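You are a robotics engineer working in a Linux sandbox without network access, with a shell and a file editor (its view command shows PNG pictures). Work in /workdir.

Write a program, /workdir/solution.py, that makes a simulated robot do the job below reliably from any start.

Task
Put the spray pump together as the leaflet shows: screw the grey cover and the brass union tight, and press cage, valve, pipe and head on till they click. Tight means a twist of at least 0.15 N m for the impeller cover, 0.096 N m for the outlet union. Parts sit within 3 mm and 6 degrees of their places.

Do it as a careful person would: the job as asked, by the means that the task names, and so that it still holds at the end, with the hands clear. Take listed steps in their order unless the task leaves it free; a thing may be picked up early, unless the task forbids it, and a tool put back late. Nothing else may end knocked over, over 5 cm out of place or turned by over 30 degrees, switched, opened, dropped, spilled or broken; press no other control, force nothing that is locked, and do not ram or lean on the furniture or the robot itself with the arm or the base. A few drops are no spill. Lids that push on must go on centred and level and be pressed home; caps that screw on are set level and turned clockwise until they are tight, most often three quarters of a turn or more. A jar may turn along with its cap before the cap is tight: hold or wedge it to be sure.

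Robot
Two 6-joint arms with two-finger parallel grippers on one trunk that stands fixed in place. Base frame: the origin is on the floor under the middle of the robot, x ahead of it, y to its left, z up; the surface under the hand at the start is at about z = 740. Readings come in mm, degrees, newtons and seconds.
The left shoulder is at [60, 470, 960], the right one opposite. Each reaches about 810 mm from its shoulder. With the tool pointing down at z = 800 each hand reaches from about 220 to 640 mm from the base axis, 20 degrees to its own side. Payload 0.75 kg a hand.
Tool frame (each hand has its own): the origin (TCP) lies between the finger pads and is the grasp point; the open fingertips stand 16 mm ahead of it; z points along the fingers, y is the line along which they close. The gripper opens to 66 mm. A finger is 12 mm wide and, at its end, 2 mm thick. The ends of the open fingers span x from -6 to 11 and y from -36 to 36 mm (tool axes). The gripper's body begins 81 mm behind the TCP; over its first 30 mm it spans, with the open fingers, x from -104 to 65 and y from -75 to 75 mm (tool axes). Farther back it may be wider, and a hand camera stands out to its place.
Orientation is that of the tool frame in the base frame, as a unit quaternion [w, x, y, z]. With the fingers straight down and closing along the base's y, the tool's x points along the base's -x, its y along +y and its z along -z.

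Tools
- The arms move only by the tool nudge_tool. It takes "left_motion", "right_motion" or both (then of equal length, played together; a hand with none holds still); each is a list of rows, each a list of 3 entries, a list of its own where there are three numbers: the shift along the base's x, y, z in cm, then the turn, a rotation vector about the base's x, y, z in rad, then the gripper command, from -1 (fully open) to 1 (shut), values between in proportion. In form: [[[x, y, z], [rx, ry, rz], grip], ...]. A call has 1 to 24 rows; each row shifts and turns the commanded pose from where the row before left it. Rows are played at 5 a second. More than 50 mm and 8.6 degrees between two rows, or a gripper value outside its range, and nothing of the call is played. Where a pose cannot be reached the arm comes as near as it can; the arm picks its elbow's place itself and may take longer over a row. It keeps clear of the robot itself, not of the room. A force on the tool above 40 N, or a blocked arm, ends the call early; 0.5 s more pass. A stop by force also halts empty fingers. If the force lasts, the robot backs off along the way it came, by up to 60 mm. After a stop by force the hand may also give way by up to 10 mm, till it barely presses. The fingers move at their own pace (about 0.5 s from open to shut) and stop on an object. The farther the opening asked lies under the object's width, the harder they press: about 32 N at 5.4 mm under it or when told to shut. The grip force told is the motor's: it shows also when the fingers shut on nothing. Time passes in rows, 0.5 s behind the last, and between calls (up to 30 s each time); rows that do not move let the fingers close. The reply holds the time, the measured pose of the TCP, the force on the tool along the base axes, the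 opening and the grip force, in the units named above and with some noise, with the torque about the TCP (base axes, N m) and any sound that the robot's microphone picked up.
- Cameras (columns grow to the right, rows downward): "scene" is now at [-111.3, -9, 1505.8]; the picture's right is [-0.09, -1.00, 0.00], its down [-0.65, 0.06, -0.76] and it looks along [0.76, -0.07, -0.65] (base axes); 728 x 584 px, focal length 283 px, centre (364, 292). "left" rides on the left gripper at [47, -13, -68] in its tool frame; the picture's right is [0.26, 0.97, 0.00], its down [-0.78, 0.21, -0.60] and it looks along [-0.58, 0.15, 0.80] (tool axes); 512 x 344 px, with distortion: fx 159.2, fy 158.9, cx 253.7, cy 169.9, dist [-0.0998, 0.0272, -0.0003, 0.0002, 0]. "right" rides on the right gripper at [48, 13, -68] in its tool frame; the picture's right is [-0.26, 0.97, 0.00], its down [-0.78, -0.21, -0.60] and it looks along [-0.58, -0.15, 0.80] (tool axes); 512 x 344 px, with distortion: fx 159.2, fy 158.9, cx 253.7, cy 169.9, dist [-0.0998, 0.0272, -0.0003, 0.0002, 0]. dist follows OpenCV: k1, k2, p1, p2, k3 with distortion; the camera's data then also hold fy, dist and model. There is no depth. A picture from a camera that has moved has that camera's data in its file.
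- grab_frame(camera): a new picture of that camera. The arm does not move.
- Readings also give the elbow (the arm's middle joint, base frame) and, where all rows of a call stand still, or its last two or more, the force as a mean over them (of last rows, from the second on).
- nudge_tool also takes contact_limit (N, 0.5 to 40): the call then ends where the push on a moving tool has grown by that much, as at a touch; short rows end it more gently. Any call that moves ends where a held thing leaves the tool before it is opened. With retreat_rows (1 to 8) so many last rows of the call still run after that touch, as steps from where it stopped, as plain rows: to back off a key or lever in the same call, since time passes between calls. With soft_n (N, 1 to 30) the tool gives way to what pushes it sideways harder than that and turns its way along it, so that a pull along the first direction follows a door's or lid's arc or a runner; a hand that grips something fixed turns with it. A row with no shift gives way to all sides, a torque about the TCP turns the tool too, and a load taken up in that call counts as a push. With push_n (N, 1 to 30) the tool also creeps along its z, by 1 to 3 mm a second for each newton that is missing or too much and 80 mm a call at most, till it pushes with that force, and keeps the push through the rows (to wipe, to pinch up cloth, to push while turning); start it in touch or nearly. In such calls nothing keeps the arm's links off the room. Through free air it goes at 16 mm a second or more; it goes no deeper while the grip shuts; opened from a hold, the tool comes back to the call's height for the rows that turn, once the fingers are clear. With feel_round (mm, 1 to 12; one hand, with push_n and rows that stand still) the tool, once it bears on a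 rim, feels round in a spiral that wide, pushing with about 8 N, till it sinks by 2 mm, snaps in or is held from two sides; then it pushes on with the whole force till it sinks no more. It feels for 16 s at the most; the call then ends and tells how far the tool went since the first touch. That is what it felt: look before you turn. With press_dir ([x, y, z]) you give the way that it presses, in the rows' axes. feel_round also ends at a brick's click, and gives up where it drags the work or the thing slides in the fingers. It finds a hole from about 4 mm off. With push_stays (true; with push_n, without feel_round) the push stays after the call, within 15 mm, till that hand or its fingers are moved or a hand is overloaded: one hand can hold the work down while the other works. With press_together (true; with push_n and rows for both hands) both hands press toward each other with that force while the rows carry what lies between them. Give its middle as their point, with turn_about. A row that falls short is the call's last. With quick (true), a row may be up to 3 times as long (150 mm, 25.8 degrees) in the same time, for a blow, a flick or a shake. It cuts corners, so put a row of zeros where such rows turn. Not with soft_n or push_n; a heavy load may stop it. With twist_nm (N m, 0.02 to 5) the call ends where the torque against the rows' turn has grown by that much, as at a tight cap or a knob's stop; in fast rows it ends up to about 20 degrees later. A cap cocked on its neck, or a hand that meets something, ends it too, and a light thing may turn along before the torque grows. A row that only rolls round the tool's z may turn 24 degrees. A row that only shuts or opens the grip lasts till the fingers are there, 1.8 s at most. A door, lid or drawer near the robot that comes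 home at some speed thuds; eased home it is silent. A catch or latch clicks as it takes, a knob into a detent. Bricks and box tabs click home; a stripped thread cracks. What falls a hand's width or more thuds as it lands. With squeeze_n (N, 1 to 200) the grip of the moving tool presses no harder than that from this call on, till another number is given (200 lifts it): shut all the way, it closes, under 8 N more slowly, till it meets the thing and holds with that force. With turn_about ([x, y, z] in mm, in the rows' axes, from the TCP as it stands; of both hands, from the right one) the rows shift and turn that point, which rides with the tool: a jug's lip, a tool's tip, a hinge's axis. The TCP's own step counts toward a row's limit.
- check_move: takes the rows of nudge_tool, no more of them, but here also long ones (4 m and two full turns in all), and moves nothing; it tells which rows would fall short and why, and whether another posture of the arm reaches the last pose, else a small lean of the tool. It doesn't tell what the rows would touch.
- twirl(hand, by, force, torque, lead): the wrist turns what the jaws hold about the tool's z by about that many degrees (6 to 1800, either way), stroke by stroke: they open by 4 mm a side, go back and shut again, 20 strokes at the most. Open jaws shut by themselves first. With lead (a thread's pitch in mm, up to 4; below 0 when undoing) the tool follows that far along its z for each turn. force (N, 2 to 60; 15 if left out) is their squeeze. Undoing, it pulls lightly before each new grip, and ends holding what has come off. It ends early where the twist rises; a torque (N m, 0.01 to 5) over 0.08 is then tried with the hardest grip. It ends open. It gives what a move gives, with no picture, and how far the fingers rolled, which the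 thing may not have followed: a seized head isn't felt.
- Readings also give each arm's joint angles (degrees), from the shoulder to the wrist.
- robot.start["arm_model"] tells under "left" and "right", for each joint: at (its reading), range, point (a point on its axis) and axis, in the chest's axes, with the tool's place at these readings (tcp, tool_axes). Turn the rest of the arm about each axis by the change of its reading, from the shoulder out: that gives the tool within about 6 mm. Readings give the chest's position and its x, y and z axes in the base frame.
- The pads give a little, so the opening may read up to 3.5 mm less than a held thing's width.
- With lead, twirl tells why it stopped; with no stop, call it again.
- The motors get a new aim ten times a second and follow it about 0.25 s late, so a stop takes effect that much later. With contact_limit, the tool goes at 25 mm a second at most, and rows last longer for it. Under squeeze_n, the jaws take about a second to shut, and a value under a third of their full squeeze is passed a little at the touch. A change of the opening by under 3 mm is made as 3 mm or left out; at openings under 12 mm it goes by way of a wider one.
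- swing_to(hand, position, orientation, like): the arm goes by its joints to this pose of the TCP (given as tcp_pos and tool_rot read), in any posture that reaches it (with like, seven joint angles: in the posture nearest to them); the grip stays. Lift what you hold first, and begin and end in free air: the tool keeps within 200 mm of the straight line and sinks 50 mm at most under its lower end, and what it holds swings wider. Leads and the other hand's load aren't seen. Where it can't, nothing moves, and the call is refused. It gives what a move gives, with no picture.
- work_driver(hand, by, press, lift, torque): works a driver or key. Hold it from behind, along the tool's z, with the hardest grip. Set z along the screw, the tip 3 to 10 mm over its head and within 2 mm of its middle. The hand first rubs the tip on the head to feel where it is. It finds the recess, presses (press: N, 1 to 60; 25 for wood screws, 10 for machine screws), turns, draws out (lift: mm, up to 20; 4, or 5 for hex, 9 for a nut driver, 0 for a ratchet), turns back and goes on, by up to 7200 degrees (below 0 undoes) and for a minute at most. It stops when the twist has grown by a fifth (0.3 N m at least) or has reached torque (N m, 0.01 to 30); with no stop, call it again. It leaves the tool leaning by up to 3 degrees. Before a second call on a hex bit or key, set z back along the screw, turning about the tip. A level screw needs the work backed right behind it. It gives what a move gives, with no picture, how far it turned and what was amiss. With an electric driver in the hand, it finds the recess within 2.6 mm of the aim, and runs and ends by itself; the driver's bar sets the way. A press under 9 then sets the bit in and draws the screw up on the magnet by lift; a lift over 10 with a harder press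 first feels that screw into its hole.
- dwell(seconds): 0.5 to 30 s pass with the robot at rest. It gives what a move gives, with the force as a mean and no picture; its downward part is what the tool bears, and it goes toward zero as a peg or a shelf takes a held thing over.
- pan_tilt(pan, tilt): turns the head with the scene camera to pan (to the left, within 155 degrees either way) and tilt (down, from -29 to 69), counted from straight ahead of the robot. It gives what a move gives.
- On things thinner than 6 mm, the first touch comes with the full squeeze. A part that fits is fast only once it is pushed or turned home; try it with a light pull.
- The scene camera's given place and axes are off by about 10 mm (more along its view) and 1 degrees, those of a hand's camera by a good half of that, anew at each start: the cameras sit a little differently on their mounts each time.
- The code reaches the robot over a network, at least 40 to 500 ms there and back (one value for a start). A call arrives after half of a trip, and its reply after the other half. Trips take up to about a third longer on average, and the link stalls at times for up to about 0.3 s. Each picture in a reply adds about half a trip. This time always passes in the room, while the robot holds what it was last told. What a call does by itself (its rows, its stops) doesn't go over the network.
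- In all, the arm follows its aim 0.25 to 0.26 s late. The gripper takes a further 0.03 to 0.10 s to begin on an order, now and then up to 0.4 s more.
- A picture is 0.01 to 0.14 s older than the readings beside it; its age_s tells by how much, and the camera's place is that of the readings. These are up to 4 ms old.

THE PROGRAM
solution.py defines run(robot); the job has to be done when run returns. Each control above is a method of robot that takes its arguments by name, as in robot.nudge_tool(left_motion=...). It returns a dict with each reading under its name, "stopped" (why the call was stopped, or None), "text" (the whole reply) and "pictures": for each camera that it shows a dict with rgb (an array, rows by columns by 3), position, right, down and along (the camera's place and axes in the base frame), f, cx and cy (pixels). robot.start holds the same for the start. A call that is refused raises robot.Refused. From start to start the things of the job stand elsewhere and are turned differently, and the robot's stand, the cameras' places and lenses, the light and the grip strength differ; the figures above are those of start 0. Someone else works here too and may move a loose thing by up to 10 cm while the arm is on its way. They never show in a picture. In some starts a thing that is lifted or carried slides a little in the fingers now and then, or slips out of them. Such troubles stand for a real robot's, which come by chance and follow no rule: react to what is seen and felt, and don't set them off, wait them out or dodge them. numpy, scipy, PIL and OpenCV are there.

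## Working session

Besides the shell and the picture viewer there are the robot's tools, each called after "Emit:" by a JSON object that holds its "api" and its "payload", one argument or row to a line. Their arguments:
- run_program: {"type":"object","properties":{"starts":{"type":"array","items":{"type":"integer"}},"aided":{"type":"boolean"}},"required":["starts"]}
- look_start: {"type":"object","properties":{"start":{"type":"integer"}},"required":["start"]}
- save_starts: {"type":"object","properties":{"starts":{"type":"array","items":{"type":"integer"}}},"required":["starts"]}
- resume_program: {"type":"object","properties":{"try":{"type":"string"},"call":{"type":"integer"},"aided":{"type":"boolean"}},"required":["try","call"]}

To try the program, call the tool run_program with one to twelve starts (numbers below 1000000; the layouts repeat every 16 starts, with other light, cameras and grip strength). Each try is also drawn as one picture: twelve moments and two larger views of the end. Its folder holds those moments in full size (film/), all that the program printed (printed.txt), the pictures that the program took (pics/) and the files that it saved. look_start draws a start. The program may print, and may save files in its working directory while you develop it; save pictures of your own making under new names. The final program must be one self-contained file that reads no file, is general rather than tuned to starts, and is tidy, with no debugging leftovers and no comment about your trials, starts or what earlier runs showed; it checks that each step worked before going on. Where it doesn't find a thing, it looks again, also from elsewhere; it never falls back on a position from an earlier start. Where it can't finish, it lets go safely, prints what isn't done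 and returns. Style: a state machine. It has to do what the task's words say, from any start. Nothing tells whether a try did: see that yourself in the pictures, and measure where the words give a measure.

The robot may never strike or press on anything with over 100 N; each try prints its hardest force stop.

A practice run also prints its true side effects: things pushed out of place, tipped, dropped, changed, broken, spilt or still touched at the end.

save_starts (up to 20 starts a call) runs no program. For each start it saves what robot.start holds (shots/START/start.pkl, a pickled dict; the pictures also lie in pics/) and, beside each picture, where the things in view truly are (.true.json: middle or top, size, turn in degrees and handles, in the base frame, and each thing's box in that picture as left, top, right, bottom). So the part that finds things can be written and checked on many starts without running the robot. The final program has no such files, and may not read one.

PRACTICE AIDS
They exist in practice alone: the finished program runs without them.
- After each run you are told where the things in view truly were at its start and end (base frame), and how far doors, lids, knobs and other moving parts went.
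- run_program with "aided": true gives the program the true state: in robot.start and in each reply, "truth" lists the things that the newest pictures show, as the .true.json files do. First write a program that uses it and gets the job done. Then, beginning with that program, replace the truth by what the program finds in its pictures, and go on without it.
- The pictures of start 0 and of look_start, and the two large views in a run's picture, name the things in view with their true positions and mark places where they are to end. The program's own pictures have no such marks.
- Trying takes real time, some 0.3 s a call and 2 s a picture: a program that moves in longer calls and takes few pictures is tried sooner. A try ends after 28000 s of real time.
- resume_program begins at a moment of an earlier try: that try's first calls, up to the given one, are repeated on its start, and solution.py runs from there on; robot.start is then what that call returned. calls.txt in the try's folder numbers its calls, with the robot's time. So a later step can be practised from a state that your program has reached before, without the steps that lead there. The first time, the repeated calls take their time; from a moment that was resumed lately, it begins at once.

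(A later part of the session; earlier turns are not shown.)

```bash
cd /workdir; cat src/g_skills.py
```

```text
# ------------------------------------------------------------------ skills

class Hands:
    """Moves that are steered by what the hand cameras see and the joints feel."""

    def __init__(self, robot):
        self.world = World(robot)
        self.plan = Planner(self.world)
        self.body, self.busy = self.world.body, set(self.world.arms)

    # getting about

    def move(self, arm, path):
        stopped = arm.follow(path)
        if stopped:
            raise Trouble(f"the {arm.side} arm was stopped ({stopped})")

    def travel(self, arm, T):
        """Takes an arm to a pose, once the other is out of its way."""
        for other in self.busy - {arm}:
            self.park(other)
        self.busy.add(arm)
        self.move(arm, self.plan.way(arm, T))

    def park(self, arm):
        arm.opening = FULL_GAP
        self.move(arm, self.plan.way(arm, pose(tool_axes(arm.sign * 15), [400, -arm.sign * 400, 950])))
        self.busy.discard(arm)

    def withdraw(self, arm, by=40):
        """Draws the hand back from what is between its fingers."""
        self.move(arm, arm.line_path(shifted(arm.pose, by * unit(1.5 * UP - arm.pose[:3, 2])), step=7))

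    def steer(self, arm, goal, within, *parts, tries=3):
        """Looks and corrects until the tool is at the pose that goal() gives. Returns the parts that were seen."""
        seen, floor = set(), -math.inf

        def aim():
            return shifted(goal(), max(0, floor - goal()[2, 3]) * UP)

        def is_there(factor):
            return norm((arm.pose[:3, 3] - aim()[:3, 3]) * [1, 1, 0.3]) < within * factor

        for _ in range(tries):
            seen.update(self.look(arm, *parts))
            if is_there(1):
                break
            for _ in range(4):
                if arm.push > 6:
                    arm.press(0, apply(arm.pose, PAD))
                    floor = arm.pose[2, 3] + 1
                if arm.inch(aim()) or is_there(0.8):
                    break
        return seen

    def approach(self, arm, T, step=5.0, within=1.3):
        """Closes in on a pose in short steps that keep to the line. Returns whether a touch ended it."""
        back = unit(arm.pose[:3, 3] - T[:3, 3])
        back, stalls = UP if back[2] > 0.9 or norm(arm.pose[:3, 3] - T[:3, 3]) < 8 else back, 0

        def left():
            return (arm.pose[:3, 3] - T[:3, 3]) @ back

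        for _ in range(40):
            before = left()
            if before < 1:
                break
            stride = min(step, max(2, before / 2))
            stopped = arm.inch(shifted(T, back * (before - stride)), upright=1.5)
            stalls = stalls + 1 if before - left() < 0.3 * stride else 0
            if stopped or arm.push > 9 or (stalls > 1 and arm.push > 4):
                return True
            for _ in range(2):
                on_line = shifted(T, back * left())
                if norm(arm.pose[:3, 3] - on_line[:3, 3]) > within:
                    arm.inch(on_line)
        return False

    # looking

    def look(self, arm, *first, hunt=False):
        """Takes a picture and returns the parts that it shows where they are believed to be."""
        picture, eye = self.world.snap(arm), arm.camera[:3, 3]
        near = [part for part in self.world.known() if part not in first and norm(part.middle - eye) < 330]
        near.sort(key=lambda part: norm(part.middle - eye))
        seen = []
        for part in [*first, *near]:
            doubted = part in first and not part.rides
            if part.found and (self.world.see(arm, picture, part, doubted)
                               or doubted and self.world.refind(arm, picture, part, *self.mishaps(arm, part))):
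                seen.append(part)
        if hunt:
            self.world.hunt(arm, picture, seen)
        return seen

    def mishaps(self, arm, part):
        """Poses that a part may have got into unnoticed, and the spreads in mm and degrees about each."""
        if part is self.body and part.holder is None:
            return [part.pose @ pose(rot_z(turn)) for turn in range(-40, 41, 10)], [7, 7, 1], 5
        if part.holder is arm:
            pad = arm.pose @ pose(p=PAD)
            return [pad @ pose(rot_y(swing)) @ inverse(pad) @ part.pose for swing in (0, -15, 15, -32, 32, -50, 50)], 3.5, 7
        if part.holder is self.body:
            seat = SEATS[part.name]
            upright = [pose(p=[seat.x, 0, height]) for height in {seat.home, seat.stop, seat.entry}]
            askew = [pose(rot_z(heading) @ rot_y(18), [seat.x, 0, seat.entry - 2]) for heading in range(0, 360, 60)]
            return [self.body.pose @ T for T in upright + askew * (not part.fastened)], 2.5, 6
        return [part.pose], 5, 6

    def scan(self, point, distance, count, slope=0):
        """Brings the camera that suits best to views of a point, one after the other, and yields its arm."""
        choices = [(arm, self.plan.views(arm, point, distance, count, slope)) for arm in self.world.arms]
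        choices = [(np.mean([view.cost for view in views]) + norm(point - arm.shoulder) / 100 - 2 * (arm in self.busy), arm, views)
                   for arm, views in choices if views]
        for _, arm, views in cheapest(choices)[:1]:
            for view in views:
                arm.opening = FULL_GAP
                self.travel(arm, view.tool)
                yield arm

    def find(self, part, point, distance, count):
        """Looks about a point until a missing part is found."""
        for arm in self.scan(point, distance, count):
            self.look(arm, hunt=True)
            if part.found:
                break
        return part.found

    def confirm(self, part):
        """Whether a part is to be seen about where it is believed to be."""
        return any(part in self.look(arm, part) for arm in self.scan(part.middle, 200, 2))

    def inspect(self, part):
        """Looks from the side at a part that was left on the body. Returns whether it was seen there."""
        sightings = 0
        for arm in self.scan(part.point(part.height * 0.7), 150, 3, slope=20 if part.name == "impeller" else 50):
            sightings += part in self.look(arm, self.body, part)
            if sightings == 2:
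                break
        return sightings > 0

    # taking and letting go

    def take(self, part, hold, opening):
        """Closes the fingers on a part. The tool's pose follows the part's estimate on the way."""
        arm, grip, axis = hold.arm, hold.grip, part.axis
        offset = hold.tool[:3, 3] - part.point(grip.height, grip.x)

        def goal(back=0.0):
            turn = turn_onto(axis, part.axis)
            T = pose(turn @ hold.tool[:3, :3], part.point(grip.height, grip.x) + turn @ offset)
            return shifted(T, back * unit(UP - T[:3, 2]))

        arm.opening = min(grip.width + 16, FULL_GAP)
        self.travel(arm, goal(45))
        seen = set(self.look(arm, part))
        self.move(arm, arm.line_path(goal(22), step=8))
        if part not in seen | self.steer(arm, lambda: goal(22), 2.0, part, tries=2):
            raise Trouble("it is no longer where it was")
        if self.approach(arm, goal()) and norm(arm.pose[:3, 3] - goal()[:3, 3]) > 9:
            raise Trouble("something is in the fingers' way")
        self.steer(arm, goal, 1.3, part, tries=2)
        if arm.push > 6:
            arm.press(2, apply(arm.pose, PAD))
        arm.open_to(opening, rows=4)
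        self.world.loosen(part, [2, 2, 0.7], 4)
        self.world.hand_over(part, arm)
        self.world.assume(part, np.array([grip.x, 0, grip.height]), np.eye(3)[1], 0, 0.5)
        self.world.assume(part, None, np.eye(3)[1], 0, 1 / part.height)
        for other in self.world.known():
            if other.holder is None:
                self.world.loosen(other, [0.7, 0.7, 0], 0.5)
        self.look(arm, part)

    def check_hold(self, arm, grip, *others):
        """Makes sure that the part is still in the hand, and sees how it sits there."""
        part = self.world.held(arm)
        self.world.loosen(part, 0.7, 2)
        seen = self.look(arm, part, *others)
        firm = grip.openings == (0,) and abs(arm.gap - grip.width) < 4
        if arm.gap < grip.width / 2 or not (firm or part in seen):
            raise Trouble("it is not in the hand")
        return seen

    def let_go(self, arm, holder=None):
        part = self.world.held(arm)
        self.world.hand_over(part, holder)
        arm.open_to(arm.gap + RELEASE + 1, rows=3)
        self.world.loosen(part, [2, 2, 3], 4)
        self.withdraw(arm)

    def set_down(self, arm, grip):
        """Sets the held part down on the table, where and how it suits best."""
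        part = self.world.held(arm)
        T = self.plan.laying(arm, part, grip.width)

        def goal(above):
            return shifted(T, (TABLE + above - apply(T @ part.local, part.rims)[:, 2].min()) * UP)

        self.travel(arm, goal(45))
        self.check_hold(arm, grip)
        self.move(arm, arm.line_path(goal(10), step=6))
        self.approach(arm, goal(-1), step=3, within=4)
        self.let_go(arm)

    # fitting

    def station(self, part):
        """The point of a part's seat at the height of the body's foot, in line with the part that leads it."""
        seat = SEATS[part.name]
        point = self.body.point(0, seat.x)
        if seat.on != "body":
            leader = self.world.parts[seat.on]
            point[:2] = leader.point(leader.height)[:2]
        return point

    def standing(self, part):
        """How far a part's foot is off its seat's axis, and how high it is."""
        foot = part.pose[:3, 3] - self.station(part)
        return norm(foot[:2]), foot[2]

    def insert(self, arm, grip):
        """Lowers the held part into its seat, as far as it goes by itself."""
        part = self.world.held(arm)
        seat = SEATS[part.name]
        T = self.plan.seating(arm, part, part.local, grip.width).tool
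        if T is None:
            raise Trouble("it sits badly in the hand")
        last = (T @ part.local)[2, 3] - self.station(part)[2]
        marks = [self.body] + [self.world.parts[seat.on]] * (seat.on != "body")
        top = max(seat.entry, self.body.height, marks[-1].point(marks[-1].height)[2] - TABLE)

        def goal(height, aside=np.zeros(3)):
            R = turn_onto(T[:3, :3] @ part.local[:3, 2], UP) @ T[:3, :3]
            return pose(R, self.station(part) + aside + height * UP - R @ part.local[:3, 3])

        self.travel(arm, goal(top + 28))
        if self.body not in self.check_hold(arm, grip, self.body):
            raise Trouble("the body is not to be seen")
        self.move(arm, arm.line_path(goal(top + 9), step=6))
        self.steer(arm, lambda: goal(top + 7), 1.5, part, *marks, tries=2)
        inside = max(seat.stop - 1, seat.entry - 4.5)
        for aside in [np.zeros(3)] * 2 + [1.3 * rot_z(heading)[:, 0] for heading in (0, 180, 90, 270)]:
            self.approach(arm, goal(seat.entry + 2.5, aside), step=4)
            self.steer(arm, lambda: goal(seat.entry + 2.5, aside), 0.7, part, *marks)
            touched = self.approach(arm, goal(inside, aside), step=2, within=0.8)
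            self.world.loosen(self.body, [0.5, 0.5, 0], 0.5)
            self.check_hold(arm, grip, *marks)
            off, height = self.standing(part)
            is_low = height < seat.entry - 2 or (seat.stop > seat.entry - 4 and height < seat.entry + 1)
            if is_low and off < 2.5 and part.tilt < 10:
                break
            if touched:
                arm.press(0, part.middle)
            self.move(arm, arm.line_path(goal(seat.entry + 8), step=4))
        else:
            raise Trouble("it does not go in")
        if not touched:
            self.approach(arm, goal(max(last, seat.stop - 1)), step=4, within=2)

    def press(self, arm, point, forces, travel):
        """Presses harder and harder at a point that rides with the tool, until something clicks or gives too far."""
        own, start = apply(inverse(arm.pose), point), point
        for force in forces:
            if arm.clicked or start[2] - point[2] > travel + 4 or norm((start - point)[:2]) > 7:
                break
            stopped = arm.press(force, point)
            point = apply(arm.pose, own)
            if stopped:
                break
        arm.press(0, point)

    def reach_down(self, arm, part, height, opening, roll=None):
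        """Brings the open fingertips straight down to a height on a part that stands on the body; gives that goal."""
        R = self.plan.from_above(arm, part, part.point(height), opening)
        if roll is not None:
            R = R @ rot_z(roll - arm.solve(pose(R, part.point(height) + TIPS * UP))[5])

        def goal(above=0.0):
            return pose(R, part.point(height) + (TIPS + above) * UP)

        clear = part.height - height
        arm.opening = opening
        self.travel(arm, goal(clear + 30))
        self.look(arm, self.body, part)
        self.move(arm, arm.line_path(goal(clear + 8), step=6))
        self.steer(arm, lambda: goal(clear + 6), 1.0, self.body, part)
        self.approach(arm, goal(), step=4)
        return goal

    def nearest_arm(self, point):
        return min(self.world.arms, key=lambda arm: norm(point - arm.shoulder))

    def push_down(self, part, forces):
        """Presses a part down with the fingertips on its shoulder. Returns whether it clicked."""
        seat, arm = SEATS[part.name], self.nearest_arm(part.middle)
        arm.clicked = False
        self.reach_down(arm, part, seat.shoulder.height - 1, seat.shoulder.opening)
        self.press(arm, arm.pose[:3, 3] - TIPS * UP, forces, self.standing(part)[1] - seat.home + 2)
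        self.world.loosen(part, [1, 1, 4], 3)
        self.withdraw(arm)
        return arm.clicked

    def screw(self, part, limit):
        """Turns a part in strokes: clockwise until it is tight, or back for a limit below 0. Returns the turn and the twist."""
        thread, seat, arm = THREADS[part.name], SEATS[part.name], self.nearest_arm(part.middle)
        opening, wound = min(thread.width * 1.2 + 4, FULL_GAP), -math.copysign(160, limit)
        goal = self.reach_down(arm, part, thread.height, opening, roll=wound)
        turned = twist = 0.0
        for _ in range(12):
            arm.roll(wound - arm.q[5])
            self.steer(arm, goal, 1.0, self.body, part)
            arm.open_to(0)
            if abs(arm.gap - thread.width) > 4:
                arm.open_to(opening)
                raise Trouble("the fingers do not close on it")
            arm.press(10, part.middle)
            start = arm.q[5]
            if limit < 0:
                arm.roll(max(-300, limit - turned), 12)
            elif arm.roll(300, 12, twist_nm=0.16):
                twist = self.tighten(arm, part, thread.twist)
            stroke = arm.q[5] - start
            turned += stroke
            arm.press(0, part.middle)
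            arm.open_to(opening)
            height = np.clip(part.local[2, 3] - stroke / thread.turn * (seat.stop - seat.home), seat.home, seat.stop)
            part.local = shifted(part.local, (height - part.local[2, 3]) * UP)
            self.world.loosen(part, [0.3, 0.3, 1], 1)
            self.world.loosen(self.body, [2, 2, 0], 2.5)
            if twist >= thread.twist or abs(turned) > abs(limit) - 20:
                break
        self.withdraw(arm)
        return turned, twist

    def tighten(self, arm, part, wanted):
        """Turns on slowly while the body is pressed to the table, and returns the twist that was reached."""
        arm.press(20, part.middle)
        twists = [0.0]
        while min(twists[-2:]) < wanted and max(twists) < wanted + 0.08 and len(twists) < 14 and arm.q_read[5] < 168:
            arm.roll(0.7 + (twists[-1] < wanted) * (2 * (wanted - twists[-1]) + 0.2 * len(twists)), 2)
            twists.append(arm.read("moment")[2])
        return max(twists)
```

```bash
cd /workdir; cat src/h_job.py; cat dev/harness.py; cat dev/lg.sh dev/part.sh
```

```text
# ------------------------------------------------------------------ the job

SURVEY = [(560, -280), (560, -80), (560, 100), (560, 270)]
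OUTSKIRTS = [(x, y) for x in (300, 470, 660) for y in (-450, -270, -90, 90, 270, 420)]
FIRM_PUSHES = (6, 10, 14, 18, 22, 26, 30, 34, 37)
MOST_ROUNDS, MOST_SECONDS = 16, 7000


class Job:
    """The state machine. Each state is a method that returns the next state, or None at the end."""

    def __init__(self, robot):
        self.robot, self.hands = robot, Hands(robot)
        self.world, self.plan, self.body = self.hands.world, self.hands.plan, self.hands.body
        self.steps = [self.body] + [self.world.parts[name] for name in SEATS]
        self.part, self.hold, self.failed_holds = self.body, None, []
        self.rounds = self.pushes = self.turned = 0

    def run(self):
        state = self.prepare
        while state is not None:
            try:
                state = state()
            except (Trouble, self.robot.Refused, ValueError, cv2.error) as trouble:
                print(f"{self.part.name}: {trouble}")
                self.rounds += 1
                state = None if state == self.finish else self.finish if self.rounds > MOST_ROUNDS + 3 else self.recover
        left = [part.name for part in self.steps[1:] if not part.done]
        print("Not done: " + ", ".join(left) if left else "The pump is put together.")

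    def prepare(self):
        """Parks the arms and finds how their cameras sit."""
        for arm in self.world.arms:
            arm.relax()
            self.hands.park(arm)
            sightings = 0
            for opening in (66, 42, 54, 30):
                if sightings < 2:
                    arm.open_to(opening, rows=3)
                    sightings += self.world.see_fingers(arm)
        return self.survey

    def survey(self):
        """Looks over the table for all the parts."""
        for x, y in SURVEY:
            for arm in self.hands.scan(np.array([x, y, BOARD]), 235, 2):
                self.hands.look(arm, hunt=True)
        return self.next_step

    def next_step(self):
        self.part = next((part for part in self.steps if not part.done), None)
        if self.part is None:
            self.part = self.body
            return self.finish
        self.failed_holds, self.rounds, self.pushes, self.turned = [], 0, 0, 0
        return self.locate

    def locate(self):
        """Finds the part afresh: where it was left or last seen, where it was glimpsed, and then all over the table."""
        part = self.part
        self.rounds += 1
        if self.rounds > MOST_ROUNDS or self.world.arms[0].readings["time"] > MOST_SECONDS:
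            return self.finish
        if part.holder is self.body:
            self.expect_at_seat(part)
            if self.hands.inspect(part):
                return self.assess
            self.world.forget(part)
            raise Trouble("it is not to be seen at its seat")
        if self.search(part):
            return self.assess
        if part is self.body or part.local is None or self.hands.standing(part)[0] > 40:
            return self.finish
        self.expect_at_seat(part)
        return self.accept if part.fastened else self.locate

    def search(self, part):
        """Follows each lead to a part with close views. Wide views give new leads, the nearest places first."""
        last = np.array([*SURVEY[1], BOARD]) if part.local is None else part.middle
        leads, followed = [] if part.local is None else [last], []
        for count, place in enumerate([last[:2], *sorted(SURVEY + OUTSKIRTS, key=lambda place: norm(last[:2] - place)), None]):
            for lead in leads:
                if part.found or all(norm(lead - other) > 30 for other in followed):
                    followed.append(lead)
                    self.world.forget(part)
                    if self.hands.find(part, np.minimum(lead, [9e9, 9e9, TABLE + 30]), 230 if part is self.body else 165, 3):
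                        return True
            for other in self.world.known() if count == 1 else ():
                if other.holder is None and other is not self.body:
                    self.world.forget(other)
            if place is not None:
                self.hands.find(part, np.array([*place, BOARD]), 235, 2)
            guesses = sorted(part.guesses, key=lambda guess: -guess.merit)[:2]
            leads = [part.middle] if part.found else [apply(guess.pose, UP * part.height / 2) for guess in guesses]
        return False

    def is_at_bench(self):
        return norm(self.body.point(0, NECK) - BENCH) < 30 and abs(wrap(heading_of(self.body.pose[:3, 0]) - BENCH_HEADING)) < 28

    def assess(self):
        """Decides from the part's place what it still needs."""
        part = self.part
        if part is self.body:
            return self.accept if self.is_at_bench() else self.fetch
        seat = SEATS[part.name]
        off, height = self.hands.standing(part)
        if off > (9 if part.fastened else 4.5) or part.tilt > 14 or not seat.home - 6 < height < seat.entry + 2:
            part.fastened = False
            return self.fetch
        if part.holder is None:
            self.world.hand_over(part, self.body)
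        if (part.fastened and height < seat.home + 6) or (seat.fixing is None and height < seat.home + 2.5):
            return self.accept
        if seat.fixing == "screw":
            return self.screw
        return self.push if self.pushes < 2 else self.fetch

    def accept(self):
        part = self.part
        part.done = True
        if part is not self.body:
            seat = SEATS[part.name]
            spread = doubt([0.5, 0.5, 0.7], 1.0 if seat.fixing == "click" else 0.4)
            self.world.put(part, self.body.pose @ pose(p=[seat.x, 0, seat.home]), spread, self.body)
        return self.next_step

    def fetch(self):
        """Takes the part and lifts it clear."""
        part, self.pushes, self.turned = self.part, 0, 0
        self.world.hand_over(part, None)
        self.hold = hold = self.plan.choose(part, self.failed_holds)
        opening = hold.grip.openings[len(self.failed_holds) % len(hold.grip.openings)]
        self.failed_holds.append(hold.tool[:3, :3])
        self.hands.take(part, hold, opening)
        self.hands.move(hold.arm, hold.arm.line_path(shifted(hold.arm.pose, (55 if part is self.body else 40) * UP), step=6))
        self.hands.check_hold(hold.arm, hold.grip)
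        self.failed_holds.pop()
        return self.insert if hold.direct else self.set_down

    def set_down(self):
        self.hands.set_down(self.hold.arm, self.hold.grip)
        return self.locate

    def insert(self):
        """Brings the part into its seat. One that clicks is pressed home before it is let go."""
        part, arm, seat = self.part, self.hold.arm, SEATS[self.part.name]
        arm.clicked = False
        self.hands.insert(arm, self.hold.grip)
        if seat.fixing:
            self.hands.press(arm, part.middle, FIRM_PUSHES if seat.fixing == "click" else (6,), seat.stop - seat.home + 3)
            self.world.loosen(self.body, [1.5, 1.5, 0], 1.5)
        part.fastened = seat.fixing == "click" and arm.clicked
        self.hands.let_go(arm, self.body)
        return self.locate

    def expect_at_seat(self, part):
        seat = SEATS[part.name]
        height = seat.home if part.fastened else seat.stop
        self.world.put(part, pose(p=self.hands.station(part) + height * UP), doubt([1, 1, 2.5], 3), self.body)

    def screw(self):
        """Screws the part down. It is tight if the twist comes at the thread's end; sooner, it is cocked."""
        part, thread = self.part, THREADS[self.part.name]
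        turned, twist = self.hands.screw(part, max(300, thread.turn + 600 - self.turned))
        self.turned += turned
        print(f"{part.name}: turned by {self.turned:.0f} degrees to a twist of {twist:.2f} N m")
        part.fastened = twist >= thread.twist and self.turned > thread.turn / 2
        return self.locate if part.fastened else self.unscrew

    def unscrew(self):
        self.hands.screw(self.part, -min(self.turned, THREADS[self.part.name].turn) - 120)
        return self.fetch

    def push(self):
        """Presses on a part that stands too high or has not clicked."""
        clicks = SEATS[self.part.name].fixing == "click"
        self.pushes += 1
        if self.hands.push_down(self.part, FIRM_PUSHES + (44,) * (self.pushes - 1) if clicks else (4, 7)) and clicks:
            self.part.fastened = True
        return self.locate

    def recover(self):
        """Frees the hands after trouble: a part that is still held is set down."""
        part = self.part
        for arm in self.world.arms:
            if part.holder is arm:
                self.failed_holds.append(self.hold.tool[:3, :3])
                try:
                    self.hands.move(arm, arm.line_path(shifted(arm.pose, 35 * UP), step=6))
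                    self.hands.check_hold(arm, self.hold.grip)
                    self.hands.set_down(arm, self.hold.grip)
                except Trouble:
                    self.world.forget(part)
                    if part is not self.body and self.hands.standing(part)[0] < 40:
                        self.expect_at_seat(part)
            if arm in self.hands.busy and arm.pose[2, 3] < TABLE + 200:
                arm.open_to(max(arm.opening, arm.gap + RELEASE))
                self.hands.withdraw(arm)
        return self.locate if part is self.body else self.check_base

    def check_base(self):
        """Makes sure of the body's place, and that the part on which the next one goes is still there."""
        if not self.hands.confirm(self.body) and not self.search(self.body):
            return self.finish
        leader = self.world.parts[SEATS[self.part.name].on]
        if self.part is self.steps[1] and not self.is_at_bench():
            self.body.done = False
        elif leader.name in ("valve", "pipe") and not self.hands.inspect(leader):
            leader.done = False
        return self.locate if leader.done else self.next_step

    def finish(self):
        for arm in self.world.arms:
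            if self.world.held(arm) is not None:
                self.hands.let_go(arm)
            self.hands.park(arm)


def run(robot):
    Job(robot).run()
"logging wrapper round sol.Job; writes log.txt / log.pkl / trace.pkl / checkpoints in the try's folder"
import sys,pickle,os,re,time,traceback; sys.path.insert(0,'/workdir/dev')
from viz import *
import sol
class Count:
    def __init__(s,robot): s.r=robot; s.n=0; s.g=0; s.start=robot.start; s.Refused=robot.Refused; s.tr={}; s.last=None; s.eat(robot.start); s.note=None
    def eat(s,r):
        for t in r.get('truth',[]) or []:
            if t['name'] in NAMES: s.tr[NAMES[t['name']]]=dict(t,n=s.n)
    def __getattr__(s,k):
        def f(**kw):
            s.n+=1; s.g+=k=='grab_frame'; r=getattr(s.r,k)(**kw); s.eat(r); s.last=r
            x=[l for l in r['text'].split('\n') if not re.match(r'(left|right)[_ ]|time|chest|head pan|truth|\s*$',l)]
            if k!='grab_frame' and (x or r['stopped']) and s.note: s.note('    !',k,r['stopped'] or '',' | '.join(x)[:150])
            return r
        return f
def relink(J,rb):
    J.robot=J.world.robot=rb
    for a in J.world.arms: a.robot=rb
def run(robot,resume=None,first=None):
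    rb=Count(robot); log=[]; trace=[]; out=open('log.txt','w'); t0=time.process_time()
    if resume:
        J,rb.n,tr=pickle.load(open(resume,'rb')); rb.tr={**tr,**rb.tr}; relink(J,rb)
    else: J=Job(rb)
    W=J.world; H=J.hands
    def note(*a): print('[%d]'%rb.n,*a,file=out,flush=True)
    rb.note=note
    def rel(p):
        t=rb.tr.get(p.name); b=rb.tr.get('body'); s=''
        if p.local is None: return 'unknown'
        c=p.point(TH[p.name]/2)
        if p.name!='body' and W.body.local is not None and norm((c-W.body.point(0,SEATS[p.name].x))[:2])<30:
            x=SEATS[p.name].x; s='est%s/%.0f'%(c-W.body.point(TH[p.name]/2,x),p.tilt)
            if t and b: s+=' true%s/%d'%(np.array(t['centre'])-np.r_[b['centre'][:2],740+TH[p.name]/2]-rot_z(b['yaw'])[:,0]*x,t['tilt'])
        else:
            s='est%s/%.0f/%.0f'%(c.round(),p.tilt,heading_of(p.pose[:3,0] if p.name=='body' else p.axis))
            if t: s+=' true%s/%d/%d'%(np.array(t['centre']),t['tilt'],t['yaw'] if p.name=='body' else wrap(t['yaw']-90))
        return s+('(old)' if t and rb.n-t['n']>3 else '')
    def wrapm(cls,name,after=None,before=None):
        f0=getattr(cls,name)
        def f(s,*a,**k):
            if before: before(s,*a,**k)
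            r=f0(s,*a,**k)
            if after: after(r,s,*a,**k)
            return r
        f.__name__=name; setattr(cls,name,f)
    def snapped(p,s,arm,blank=True):
        log.append(dict(n=rb.n,g=rb.g,truth=rb.last.get('truth'),side=arm.side,gap=arm.gap,mount=arm.mount.copy(),q=arm.q,cam=arm.camera,fits={},parts={q.name:q.pose for q in W.known()},shot={k:v for k,v in rb.last['pictures'][arm.side].items() if k!='rgb'}))
    wrapm(World,'snap',snapped)
    def rated(r,s,pic,part,fit):
        old=log[-1]['fits'].get(part.name)
        if old is None or r>old[4]: log[-1]['fits'][part.name]=(fit.pose,fit.agreement,fit.size,fit.surprise,r)
    wrapm(World,'rating',rated)
    see0=World.see
    def see(s,arm,pic,p,*a):
        T=p.local.copy(); r=see0(s,arm,pic,p,*a); d=norm(apply(T,UP*p.height/2)-apply(p.local,UP*p.height/2)); t=angle_between(T[:3,2],p.local[:3,2])
        if a and a[0] and (d>3 or t>5): note('  jump',p.name,'%.1f/%.0f'%(d,t),rel(p),fits(p))
        return r
    World.see=see
    def fits(*ps): return ' '.join('%s %.2f/%.0f/%.1f'%(p.name[:4],*log[-1]['fits'][p.name][1:4]) for p in ps if p.name in log[-1]['fits'])
    wrapm(World,'see_fingers',lambda r,s,a: r or note('  fingers NOT seen',a.side))
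    wrapm(World,'adopt',lambda r,s,arm,pic,p,*a,**k: note('  adopt',p.name,rel(p)))
    wrapm(World,'refind',lambda r,s,arm,pic,p,*a,**k: r or note('  unseen',p.name,fits(p)))
    wrapm(Planner,'choose',lambda h,s,p,f: note('  hold',h.arm.side,'slant',h.slant,'cost %.0f'%h.cost,'direct' if h.direct else 'stage',h.grip.height))
    def inhand(p): return 'pad%s axis%s'%(apply(inverse(p.local),PAD),(p.local[:3,2]*57).round())
    wrapm(Hands,'take',lambda r,s,p,h,o: note('  took gap',h.arm.gap,'F',h.arm.push,inhand(p),fits(p)))
    wrapm(Hands,'check_hold',lambda r,s,a,g,*o: note('  held gap',a.gap,'F',a.push,rel(W.held(a)),inhand(W.held(a)),fits(W.held(a),*o)))
    wrapm(Hands,'approach',lambda r,s,a,T,**k: r and note('  touch F',np.array(a.read('wrist_force')),'short by',a.pose[:3,3]-T[:3,3]))
    wrapm(Hands,'tighten',lambda r,s,a,p,w: note('  tighten',r,'q5 %.0f'%a.q[5]))
    wrapm(Arm,'press',lambda r,a,f,at,**k: f and note('    press',f,np.array(a.read('wrist_force')),a.pose[:3,3]))
    play0=Arm.play
    def play(a,aims,**k):
        e=dict(side=a.side,who=sys._getframe(1).f_code.co_name+'<'+sys._getframe(2).f_code.co_name,c0=a.command.copy(),q0=a.q_read.copy(),droop=a.droop.copy(),t0=a.readings['time'],cmds=[q-a.offset+a.droop for q in aims[-1:]],p0=a.pose)
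        r=play0(a,aims,**k); e.update(n=rb.n,q1=a.q_read.copy(),t1=a.readings['time'],p1=a.pose,F=np.array(a.read('wrist_force')),M=np.array(a.read('moment')),gap=a.gap,stop=r,goal=sys._getframe(1).f_locals.get('T')); trace.append(e); return r
    Arm.play=play
    def state(name):
        f0=getattr(Job,name)
        def f(s):
            if name=='next_step':
                relink(J,None); W.arms[0].readings.pop('pictures',None); pickle.dump((J,rb.n,rb.tr),open('ck_%d.pkl'%rb.n,'wb')); relink(J,rb)
                pickle.dump(log,open('log.pkl','wb')); pickle.dump(trace,open('trace.pkl','wb'))
            else: note(name.upper(),J.part.name,rel(J.part) if name in('assess','recover') else 't=%.0f cpu=%.0f'%(W.arms[0].readings['time'],time.process_time()-t0))
            try: return f0(s)
            except (Trouble,rb.Refused) as e: note('TROUBLE',name,e); raise
            except Exception: note('TROUBLE BUG',traceback.format_exc()); raise
        f.__name__=name; setattr(Job,name,f)
    for n in 'prepare survey next_step locate assess accept fetch set_down insert screw unscrew push recover check_base finish'.split(): state(n)
    if resume: Job.prepare=first or (lambda s:s.next_step)
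    try: J.run()
    except Exception: note(traceback.format_exc()); raise
    finally: pickle.dump(log,open('log.pkl','wb')); pickle.dump(trace,open('trace.pkl','wb'))
#!/bin/bash
# lg.sh RUNDIR from to [all]
awk -v a=${2:-0} -v b=${3:-99999} '{n=$1; gsub(/[\[\]]/,"",n); if (n+0>=a && n+0<=b) print}' /workdir/runs/$1/log.txt | grep -v "LOCATE\|ACCEPT" | if [ -z "$4" ]; then grep -v "  press [0-9]"; else cat; fi | sed 's/; the commanded pose.*//; s/  */ /g; s/\[ /[/g; s/ \]/]/g; s/\. / /g; s/\.\]/]/g; s/ cpu=[0-9]*//; s/nudge_tool //' | cut -c1-170
#!/bin/bash
# part.sh RUNDIR part : the log lines of one step
awk -v p="$2" '/^\[[0-9]+\] [A-Z_]+ /&&$2!="TROUBLE"{on=index($0,$2" "p)>0} on' /workdir/runs/$1/log.txt | grep -v "LOCATE\|ACCEPT\|press [0-9]\|CHECK_BASE" | sed 's/; the commanded pose.*//; s/  */ /g; s/\[ /[/g; s/ \]/]/g; s/\. / /g; s/\.\]/]/g; s/ cpu=[0-9]*//; s/nudge_tool //; s/stopped in row \([0-9]*\) ([a-z]* hand): /r\1 /; s/the held thing left the tool/LEFT/' | cut -c1-${3:-150}
```

```bash
cd /workdir; echo "--34"; dev/lg.sh 047_start34 200 | head -70; cat runs/047_start34/printed.txt | tail -8 | cut -c1-250
```

```text
--34
[203] ! stopped in row 1 (left hand): the held thing left the tool
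[205] jump seal 1.5/7 est[-1.6 2.8 63.6]/7 true[-1 3.3 61.2]/173 seal 0.86/91/1.4
[206] ! stopped in row 4 (left hand): the held thing left the tool
[208] jump seal 5.7/14 est[-0.2 3.2 60.5]/16 true[0 3.3 59.2]/164 seal 0.88/97/3.1
[208] held gap 50.2 F 0.8 est[-0.7 3 60.2]/16 true[0 3.3 59.2]/164 pad[-6 -1.5 0.4] axis[29 -3 -49] seal 0.88/97/3.1 body 0.68/265/1.2
[210] adopt seal est[-0.4 0 58.8]/16 true[0 -0.7 55.2]/173
[215] unseen seal seal 0.06/91/0.1
[226] unseen seal seal 0.04/90/0.1
[328] unseen seal seal 0.02/89/0.1
[328] TROUBLE insert it is not in the hand
[328] RECOVER seal est[230 125 800]/1/71 true[276 23 794]/180/-10
[329] TROUBLE recover row 1 steps farther than a row can; nothing moved
[329] RECOVER seal est[230 125 800]/1/71 true[276 23 794]/180/-10
[330] TROUBLE recover row 1 steps farther than a row can; nothing moved
[330] RECOVER seal est[230 125 800]/1/71 true[276 23 794]/180/-10
[331] TROUBLE recover row 1 steps farther than a row can; nothing moved
[331] RECOVER seal est[230 125 800]/1/71 true[276 23 794]/180/-10
[332] TROUBLE recover row 1 steps farther than a row can; nothing moved
[332] RECOVER seal est[230 125 800]/1/71 true[276 23 794]/180/-10(old)
[333] TROUBLE recover row 1 steps farther than a row can; nothing moved
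[333] RECOVER seal est[230 125 800]/1/71 true[276 23 794]/180/-10(old)
[334] TROUBLE recover row 1 steps farther than a row can; nothing moved
[334] RECOVER seal est[230 125 800]/1/71 true[276 23 794]/180/-10(old)
[335] TROUBLE recover row 1 steps farther than a row can; nothing moved
[335] RECOVER seal est[230 125 800]/1/71 true[276 23 794]/180/-10(old)
[336] TROUBLE recover row 1 steps farther than a row can; nothing moved
[336] RECOVER seal est[230 125 800]/1/71 true[276 23 794]/180/-10(old)
[337] TROUBLE recover row 1 steps farther than a row can; nothing moved
[337] RECOVER seal est[230 125 800]/1/71 true[276 23 794]/180/-10(old)
[338] TROUBLE recover row 1 steps farther than a row can; nothing moved
[338] RECOVER seal est[230 125 800]/1/71 true[276 23 794]/180/-10(old)
[339] TROUBLE recover row 1 steps farther than a row can; nothing moved
[339] RECOVER seal est[230 125 800]/1/71 true[276 23 794]/180/-10(old)
[340] TROUBLE recover row 1 steps farther than a row can; nothing moved
[340] RECOVER seal est[230 125 800]/1/71 true[276 23 794]/180/-10(old)
[341] TROUBLE recover row 1 steps farther than a row can; nothing moved
[341] RECOVER seal est[230 125 800]/1/71 true[276 23 794]/180/-10(old)
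[342] TROUBLE recover row 1 steps farther than a row can; nothing moved
[342] RECOVER seal est[230 125 800]/1/71 true[276 23 794]/180/-10(old)
[343] TROUBLE recover row 1 steps farther than a row can; nothing moved
[343] RECOVER seal est[230 125 800]/1/71 true[276 23 794]/180/-10(old)
[344] TROUBLE recover row 1 steps farther than a row can; nothing moved
[344] FINISH seal t=521
[346] TROUBLE finish row 1 steps farther than a row can; nothing moved
seal: row 1 steps farther than a row can; nothing moved
seal: row 1 steps farther than a row can; nothing moved
seal: row 1 steps farther than a row can; nothing moved
seal: row 1 steps farther than a row can; nothing moved
seal: row 1 steps farther than a row can; nothing moved
seal: row 1 steps farther than a row can; nothing moved
seal: row 1 steps farther than a row can; nothing moved
Not done: seal, cover, blue ring, white ring, cage, union, valve, pipe, head
```

```bash
cd /workdir; echo "--38"; dev/lg.sh 047_start38 0 | tail -60 | head -48
```

```text
--38
[404] ASSESS cover est[-0.3 0.3 56.2]/1 true[0.8 -0.2 55]/0
[411] adopt blue ring est[585 123 756]/1/-33 true[586 118 756]/0/138
[411] ASSESS blue ring est[585 123 756]/1/-33 true[586 118 756]/0/138
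[411] FETCH blue ring t=648
[411] hold left slant -30 cost 9 direct 8.5
[432] ! stopped in row 2 (left hand): the held thing left the tool
[434] took gap 40.0 F 5.5 pad[-0.6 -0.5 8.2] axis[27 4 -50] blue 0.68/60/2.2
[436] held gap 39.7 F -2.2 est[577 128 776]/0/104 true[579 123 774]/0/137 pad[-0.5 -0.5 7.8] axis[27 3 -50] blue 0.64/58/0.6
[436] INSERT blue ring t=679
[438] held gap 39.7 F -0.9 est[-1.6 2.6 124.3]/1 true[-0.2 2.8 124]/1 pad[-0.6 -0.1 7.9] axis[28 2 -49] blue 0.66/58/0.7 body 0.68/130/1.1
[465] jump blue ring 2.7/14 est[-0.6 0.4 89]/13 true[0.8 -0.2 83]/8 blue 0.71/55/2.4
[465] held gap 39.7 F 0.5 est[-0.6 0.5 88.8]/13 true[0.8 -0.2 83]/8 pad[-1.9 2.1 10] axis[27 -11 -49] blue 0.71/55/2.4 body 0.46/165/0.5 cove 0.97/39/0.6
[472] adopt blue ring est[2.4 -0.1 80.4]/18 true[-0.2 -0.2 68]/0
[477] adopt blue ring est[8.4 0.4 93.8]/22 true[-0.2 -0.2 68]/0
[496] adopt blue ring est[7.4 0.2 84.7]/15 true[-0.2 -0.2 68]/0
[496] held gap 39.4 F -1.2 est[7.5 0.5 84.5]/15 true[-0.2 -0.2 68]/0 pad[-11 1.2 35.3] axis[-24 -23 -47] blue 0.49/69/3.1 body 0.57/173/0.8 cove 0.70/56/0.9
[502] unseen blue ring blue 0.47/73/1.7
[507] adopt blue ring est[20.5 6 91.2]/21 true[-0.2 -0.2 68]/0
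[512] unseen blue ring blue 0.46/48/1.4
[522] adopt blue ring est[20.1 5 89.9]/35 true[-0.2 -0.2 68]/0
[522] held gap 39.4 F 1.7 est[20.1 5 89.9]/35 true[-0.2 -0.2 68]/0 pad[-11.2 3 46.2] axis[-48 -30 -3] blue 0.49/59/1.9 body 0.75/70/0.3 cove 0.40/61/1.6
[522] TROUBLE insert a pose is out of reach
[522] RECOVER blue ring est[20.1 5 89.9]/35 true[-0.2 -0.2 68]/0
[524] unseen blue ring blue 0.44/46/2.0
[525] TROUBLE recover a pose is out of reach
[525] RECOVER blue ring est[-0.2 -0.1 68]/0 true[-0.2 -0.2 68]/0
[526] TROUBLE recover a pose is out of reach
[526] RECOVER blue ring est[-0.2 -0.1 68]/0 true[-0.2 -0.2 68]/0
[527] TROUBLE recover a pose is out of reach
[527] RECOVER blue ring est[-0.2 -0.1 68]/0 true[-0.2 -0.2 68]/0
[528] TROUBLE recover a pose is out of reach
[528] RECOVER blue ring est[-0.2 -0.1 68]/0 true[-0.2 -0.2 68]/0
[529] TROUBLE recover a pose is out of reach
[529] RECOVER blue ring est[-0.2 -0.1 68]/0 true[-0.2 -0.2 68]/0
[530] TROUBLE recover a pose is out of reach
[530] RECOVER blue ring est[-0.2 -0.1 68]/0 true[-0.2 -0.2 68]/0
[531] TROUBLE recover a pose is out of reach
[531] RECOVER blue ring est[-0.2 -0.1 68]/0 true[-0.2 -0.2 68]/0
[532] TROUBLE recover a pose is out of reach
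[532] RECOVER blue ring est[-0.2 -0.1 68]/0 true[-0.2 -0.2 68]/0
[533] TROUBLE recover a pose is out of reach
[533] RECOVER blue ring est[-0.2 -0.1 68]/0 true[-0.2 -0.2 68]/0
[534] TROUBLE recover a pose is out of reach
[534] RECOVER blue ring est[-0.2 -0.1 68]/0 true[-0.2 -0.2 68]/0
[535] TROUBLE recover a pose is out of reach
[535] RECOVER blue ring est[-0.2 -0.1 68]/0 true[-0.2 -0.2 68]/0
[536] TROUBLE recover a pose is out of reach
[536] RECOVER blue ring est[-0.2 -0.1 68]/0 true[-0.2 -0.2 68]/0
```

```bash
cd /workdir; echo "--39"; dev/part.sh 047_start39 union 170 | head -50; echo "--40"; dev/part.sh 047_start40 union 170 | head -60
```

```text
--39
[653] adopt union est[504 -189 756]/89/108 true[499 -187 762]/90/108
[653] ASSESS union est[504 -189 756]/89/108 true[499 -187 762]/90/108
[653] FETCH union t=1115
[653] hold right slant -50 cost 23 direct 16
[655] jump union 3.6/1 est[503 -189 759]/88/108 true[499 -187 762]/90/108 unio 0.42/55/2.1
[670] took gap 24.3 F 3.8 pad[0.5 -0.1 16.6] axis[45 -1 -36] unio 0.47/43/0.8
[672] held gap 24.3 F -2.7 est[499 -192 792]/89/109 true[495 -190 792]/91/107 pad[1.7 -0.7 16.4] axis[44 -1 -37] unio 0.68/43/1.9
[672] INSERT union t=1143
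[675] held gap 24.3 F 1.1 est[0.2 -3.1 93]/3 true[2.8 -3.7 95]/4 pad[0.7 -0.5 16] axis[44 2 -36] unio 0.53/44/1.9 body 0.85/55/1.5
[705] held gap 24.3 F 2.4 est[0.6 -1.3 52.5]/1 true[3.8 -1.7 56]/2 pad[0.5 -0.4 17.3] axis[44 2 -36] unio 0.62/45/0.3 body 0.79/61/0.6
[711] unseen union unio 0.51/56/2.0
[713] unseen union unio 0.49/56/2.1
[716] unseen union unio 0.34/65/0.6
[716] TROUBLE locate it is not to be seen at its seat
[716] RECOVER union est[-0.4 0.4 53]/1 true[-34.2 63.3 -3]/78
[744] adopt head est[585 -272 762]/2/-175 true[570 -268 764]/0/-99
[744] adopt pipe est[619 -218 783]/1/68 true[607 -217 783]/0/172
[744] adopt valve est[525 -249 754]/91/-47 true[509 -246 760]/90/-46
[756] adopt union est[596 -297 760]/90/-24 true[226 25 754]/78/164
[772] adopt union est[600 -266 760]/91/161 true[226 25 754]/78/164
[792] adopt union est[587 -293 758]/90/-20 true[226 25 754]/78/164
[824] adopt union est[594 -323 757]/88/27 true[226 25 754]/78/164
[853] adopt union est[586 -260 757]/88/120 true[226 25 754]/78/164
[883] FINISH union t=1633
--40
[705] adopt union est[503 -256 757]/92/7 true[498 -261 762]/90/6
[705] ASSESS union est[503 -256 757]/92/7 true[498 -261 762]/90/6
[705] FETCH union t=1160
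[705] hold right slant 90 cost 27 stage 16
[707] jump union 4.2/1 est[501 -258 760]/92/7 true[498 -261 762]/90/6 unio 0.81/66/2.3
[719] took gap 24.6 F 4.2 pad[0.2 0.3 16.8] axis[-57 -1 -2] unio 0.67/49/0.8
[720] ! r8 LEFT
[721] TROUBLE fetch the right arm was stopped (r8 LEFT
[721] RECOVER union est[497 -261 793]/92/5 true[420 -242 753]/90/-133
[723] unseen union unio 0.33/21/0.9
[731] adopt union est[421 -239 750]/90/-133 true[420 -242 753]/90/-133
[731] ASSESS union est[421 -239 750]/90/-133 true[420 -242 753]/90/-133
[731] FETCH union t=1200
[731] hold right slant 80 cost 30 stage 16
[749] took gap 24.3 F 2.4 pad[0.6 0.1 16.8] axis[-56 -1 -8] unio 0.79/47/1.0
[751] held gap 24.3 F -2.7 est[418 -244 790]/92/-133 true[416 -245 791]/89/-133 pad[0.8 0.3 16.9] axis[-56 -1 -8] unio 0.78/48/0.4
[751] SET_DOWN union t=1230
[754] held gap 24.3 F 0.5 est[390 -210 798]/89/90 true[388 -212 800]/87/92 pad[1.1 0.2 16.9] axis[-56 -0 -8] unio 0.88/48/0.4
[766] adopt union est[388 -211 752]/93/89 true[385 -212 753]/90/90
[766] ASSESS union est[388 -211 752]/93/89 true[385 -212 753]/90/90
[766] FETCH union t=1260
[766] hold right slant 90 cost 29 stage 16
[784] took gap 24.6 F 3.8 pad[0.2 0.2 14.8] axis[-57 0 -1] unio 0.65/47/0.7
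[786] held gap 24.6 F -3.0 est[389 -209 790]/92/90 true[387 -211 790]/90/89 pad[0.4 0.2 15] axis[-57 0 -1] unio 0.78/47/0.3
[786] SET_DOWN union t=1288
[788] held gap 24.6 F -1.7 est[394 -208 800]/89/89 true[392 -210 801]/87/90 pad[0.6 0.2 15.1] axis[-57 0 -1] unio 0.79/47/0.2
[795] touch F [-3.4 -3.1 7.5] short by [-0.5 0.3 2.1]
[801] adopt union est[385 -210 751]/94/88 true[382 -212 753]/90/89
[801] ASSESS union est[385 -210 751]/94/88 true[382 -212 753]/90/89
[801] FETCH union t=1311
[801] hold right slant 90 cost 29 stage 16
[814] took gap 24.6 F 3.6 pad[-0.7 0.1 14.6] axis[-57 -0 -1] unio 0.66/47/0.5
[816] held gap 24.6 F -2.0 est[384 -210 793]/92/90 true[382 -212 794]/90/90 pad[-0.3 0.2 14.8] axis[-57 0 -1] unio 0.75/47/0.6
[816] SET_DOWN union t=1332
[818] held gap 24.6 F -3.2 est[389 -210 797]/90/90 true[387 -212 797]/88/90 pad[-0.1 0.2 14.9] axis[-57 0 -1] unio 0.77/47/0.2
[825] touch F [-1.8 -2.4 12.3] short by [0.2 -0.6 1.6]
[831] adopt union est[392 -210 750]/93/89 true[388 -212 753]/90/90
[831] ASSESS union est[392 -210 750]/93/89 true[388 -212 753]/90/90
[831] FETCH union t=1356
[831] hold right slant 90 cost 29 stage 16
[854] took gap 24.6 F 2.9 pad[1.8 0.3 15.4] axis[-57 1 -1] unio 0.62/47/0.8
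[856] held gap 24.6 F -2.6 est[388 -212 790]/92/90 true[385 -213 791]/90/89 pad[2.3 0.2 15.8] axis[-57 0 -1] unio 0.76/46/0.7
[856] SET_DOWN union t=1390
[858] held gap 24.6 F -2.9 est[389 -213 796]/90/90 true[387 -215 797]/88/89 pad[2.5 0.2 16] axis[-57 0 -1] unio 0.81/46/0.3
[865] touch F [-2.4 -1.3 5.9] short by [0.5 1.1 1.6]
[871] adopt union est[393 -208 750]/94/89 true[389 -210 753]/90/90
[871] ASSESS union est[393 -208 750]/94/89 true[389 -210 753]/90/90
[871] FETCH union t=1413
[871] hold right slant 90 cost 29 stage 16
[887] took gap 24.6 F 2.9 pad[-0.6 0.2 14.6] axis[-57 0 -1] unio 0.58/47/0.8
[889] held gap 24.6 F -2.4 est[391 -209 789]/92/90 true[389 -211 790]/90/90 pad[-0.1 0.2 14.9] axis[-57 0 -1] unio 0.80/47/0.6
[889] SET_DOWN union t=1438
[891] held gap 24.6 F -1.8 est[391 -209 799]/89/90 true[389 -210 799]/88/90 pad[0.2 0.2 15.1] axis[-57 1 -2] unio 0.82/47/0.5
[898] touch F [-4.9 -4 9] short by [-0 -0.7 2]
[904] adopt union est[391 -210 750]/93/88 true[387 -212 753]/90/89
[904] ASSESS union est[391 -210 750]/93/88 true[387 -212 753]/90/89
[904] FETCH union t=1462
[904] hold right slant 90 cost 29 stage 16
[923] took gap 24.6 F 1.4 pad[1.8 0.2 15.1] axis[-57 1 -0] unio 0.69/46/0.8
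[925] held gap 24.6 F -2.9 est[387 -211 790]/92/89 true[385 -213 791]/90/89 pad[2.2 0.2 15.4] axis[-57 1 -1] unio 0.84/46/0.7
```

```bash
cd /workdir; echo "--46"; dev/part.sh 047_start46 cage 190 | head -36; echo "--45"; dev/part.sh 047_start45 valve 170 | head -50
```

```text
--46
[481] adopt cage est[648 288 762]/166/-161 true[644 296 762]/15/157
[481] ASSESS cage est[648 288 762]/166/-161 true[644 296 762]/15/157
[481] FETCH cage t=698
[481] hold left slant -130 cost 31 stage 22
[498] took gap 48.6 F 0.5 pad[-1.8 0.8 23.7] axis[46 0 34] cage 0.61/33/1.3
[500] held gap 48.6 F -1.9 est[646 287 798]/163/-163 true[643 296 798]/16/156 pad[-1.9 1 23.4] axis[46 -0 33] cage 0.92/36/0.5
[500] SET_DOWN cage t=722
[503] held gap 48.6 F 0.6 est[393 205 814]/92/60 true[389 209 813]/88/58 pad[-1.3 1.2 23.6] axis[45 -0 35] cage 0.78/36/0.9
[510] touch F [-2 0.3 7.8] short by [0.7 -0.4 2.7]
[516] adopt cage est[386 211 765]/90/59 true[381 216 765]/90/60
[516] ASSESS cage est[386 211 765]/90/59 true[381 216 765]/90/60
[516] FETCH cage t=752
[516] hold left slant 50 cost 15 stage 22
[532] took gap 49.3 F 2.7 pad[1.3 0.2 21.6] axis[-43 -0 -37] cage 0.87/41/0.5
[534] held gap 49.3 F -2.3 est[385 211 806]/89/59 true[380 216 805]/90/59 pad[1.3 0.2 21.6] axis[-43 -0 -37] cage 0.90/41/0.1
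[534] SET_DOWN cage t=777
[537] held gap 49.3 F 1.0 est[391 211 799]/0/-33 true[387 216 798]/179/-118 pad[1.4 0.2 21.4] axis[-43 -0 -38] cage 0.91/45/0.5
[543] touch F [-3.5 2.4 5.5] short by [-0.3 -0.4 2.1]
[550] adopt cage est[390 209 757]/1/-71 true[385 214 756]/180/-118
[550] ASSESS cage est[390 209 757]/1/-71 true[385 214 756]/180/-118
[550] FETCH cage t=808
[550] hold left slant 0 cost 0 direct 22
[566] took gap 49.0 F 2.3 pad[1.2 -1 22.5] axis[1 0 -57] cage 0.91/58/0.6
[568] held gap 49.0 F -2.6 est[391 207 798]/0/-174 true[387 214 795]/180/-118 pad[1.1 -1 22.6] axis[1 0 -57] cage 0.93/58/0.1
[568] INSERT cage t=826
[570] held gap 49.0 F -0.2 est[-1.6 -1.4 123.9]/0 true[-2.4 -1.5 122]/180 pad[1 -1 22.5] axis[1 0 -57] cage 0.90/58/0.1 body 0.80/103/1.7
[582] touch F [-2.9 5.2 4.7] short by [0.1 -0.5 7.3]
[583] held gap 49.0 F 4.7 est[0.1 -0.6 96]/1 true[-0.4 -0.5 95]/180 pad[1 -1 22.7] axis[1 0 -57] cage 0.89/58/0.1 body 0.70/106/0.4 cove 0.80/27/0.7
[594] touch F [0.4 -4.8 4.6] short by [-0.3 -0.3 7.7]
[595] held gap 49.0 F 4.6 est[-0.3 -1.1 96.1]/1 true[-1.4 -0.5 95]/178 pad[1 -0.9 22.6] axis[1 0 -57] cage 0.91/58/0.0 body 0.77/103/0.3 cove 0.92/29/0.6
[605] touch F [-1.3 2.4 6.4] short by [-0.4 -0.6 7.5]
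[606] held gap 49.0 F 6.4 est[1.1 -0.9 95.9]/1 true[0.6 -0.5 95]/180 pad[1.1 -1 22.7] axis[1 0 -57] cage 0.86/59/0.1 body 0.82/107/0.6 cove 0.86/29/0.5
[619] touch F [1.5 -3.9 4.6] short by [0.1 -0.4 7.5]
[620] held gap 49.0 F 4.6 est[-1.2 -0.8 95.9]/1 true[-2.4 -0.5 95]/179 pad[1 -0.9 22.7] axis[0 0 -57] cage 0.84/59/0.1 body 0.87/102/0.6 cove 0.80/29/1.3
[638] touch F [-1.5 4.3 5] short by [0.2 -0.2 7.3]
[639] held gap 49.0 F 5.0 est[0.1 0.9 96.1]/1 true[-0.4 0.5 95]/179 pad[1.1 -1 22.6] axis[0 0 -57] cage 0.91/58/0.2 body 0.77/107/0.3 cove 0.96/26/0.5
--45
[995] ! stops so far: 1, the hardest at 40 N
[996] ! stops so far: 1, the hardest at 40 N
[998] ! stops so far: 1, the hardest at 40 N
[999] adopt valve est[474 -404 748]/91/4 true[472 -400 751]/90/3
[999] ASSESS valve est[474 -404 748]/91/4 true[472 -400 751]/90/3
[999] FETCH valve t=1748
[999] hold right slant 60 cost 17 stage 20
[1000] ! stops so far: 1, the hardest at 40 N
[1001] jump valve 3.3/1 est[472 -405 750]/91/3 true[472 -400 751]/90/3 valv 0.88/67/2.8
[1002] ! stops so far: 1, the hardest at 40 N
[1004] ! stops so far: 1, the hardest at 40 N
[1005] ! stops so far: 1, the hardest at 40 N
[1006] ! stops so far: 1, the hardest at 40 N
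[1007] ! stops so far: 1, the hardest at 40 N
[1008] ! stops so far: 1, the hardest at 40 N
[1009] ! stops so far: 1, the hardest at 40 N
[1010] ! stops so far: 1, the hardest at 40 N
[1011] ! stops so far: 1, the hardest at 40 N
[1012] ! stops so far: 1, the hardest at 40 N
[1014] ! stops so far: 1, the hardest at 40 N
[1015] ! stops so far: 1, the hardest at 40 N
[1017] ! stops so far: 1, the hardest at 40 N
[1018] took gap 20.2 F -0.2 pad[-0.3 -0 20.1] axis[-51 -0 -25] valv 0.77/47/0.6
[1019] ! stops so far: 1, the hardest at 40 N
[1020] held gap 20.2 F -2.5 est[466 -406 780]/94/2 true[468 -401 782]/91/-2 pad[-0.5 -0.1 20.1] axis[-51 -1 -25] valv 0.92/48/0.4
[1020] SET_DOWN valve t=1778
[1021] ! stops so far: 1, the hardest at 40 N
[1022] ! stops so far: 1, the hardest at 40 N
[1023] held gap 20.2 F 1.9 est[389 -211 808]/13/-60 true[390 -206 809]/11/8 pad[-0.5 0.1 20.1] axis[-51 -1 -26] valv 0.95/48/0.2
[1024] ! stops so far: 1, the hardest at 40 N
[1025] ! stops so far: 1, the hardest at 40 N
[1026] ! stops so far: 1, the hardest at 40 N
[1027] ! stops so far: 1, the hardest at 40 N
[1028] ! stops so far: 1, the hardest at 40 N
[1029] ! stops so far: 1, the hardest at 40 N
[1030] ! stops so far: 1, the hardest at 40 N
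[1031] ! stops so far: 1, the hardest at 40 N
[1032] ! stops so far: 1, the hardest at 40 N
[1033] ! stops so far: 1, the hardest at 40 N
[1034] ! stops so far: 1, the hardest at 40 N
[1036] ! stops so far: 1, the hardest at 40 N
[1037] adopt valve est[386 -205 759]/2/-158 true[385 -202 760]/0/6
[1037] ASSESS valve est[386 -205 759]/2/-158 true[385 -202 760]/0/6
[1037] FETCH valve t=1812
[1037] hold right slant -10 cost 12 stage 20
[1038] ! stops so far: 1, the hardest at 40 N
[1040] ! stops so far: 1, the hardest at 40 N
[1042] ! stops so far: 1, the hardest at 40 N
[1043] ! stops so far: 1, the hardest at 40 N
[1044] ! stops so far: 1, the hardest at 40 N
```

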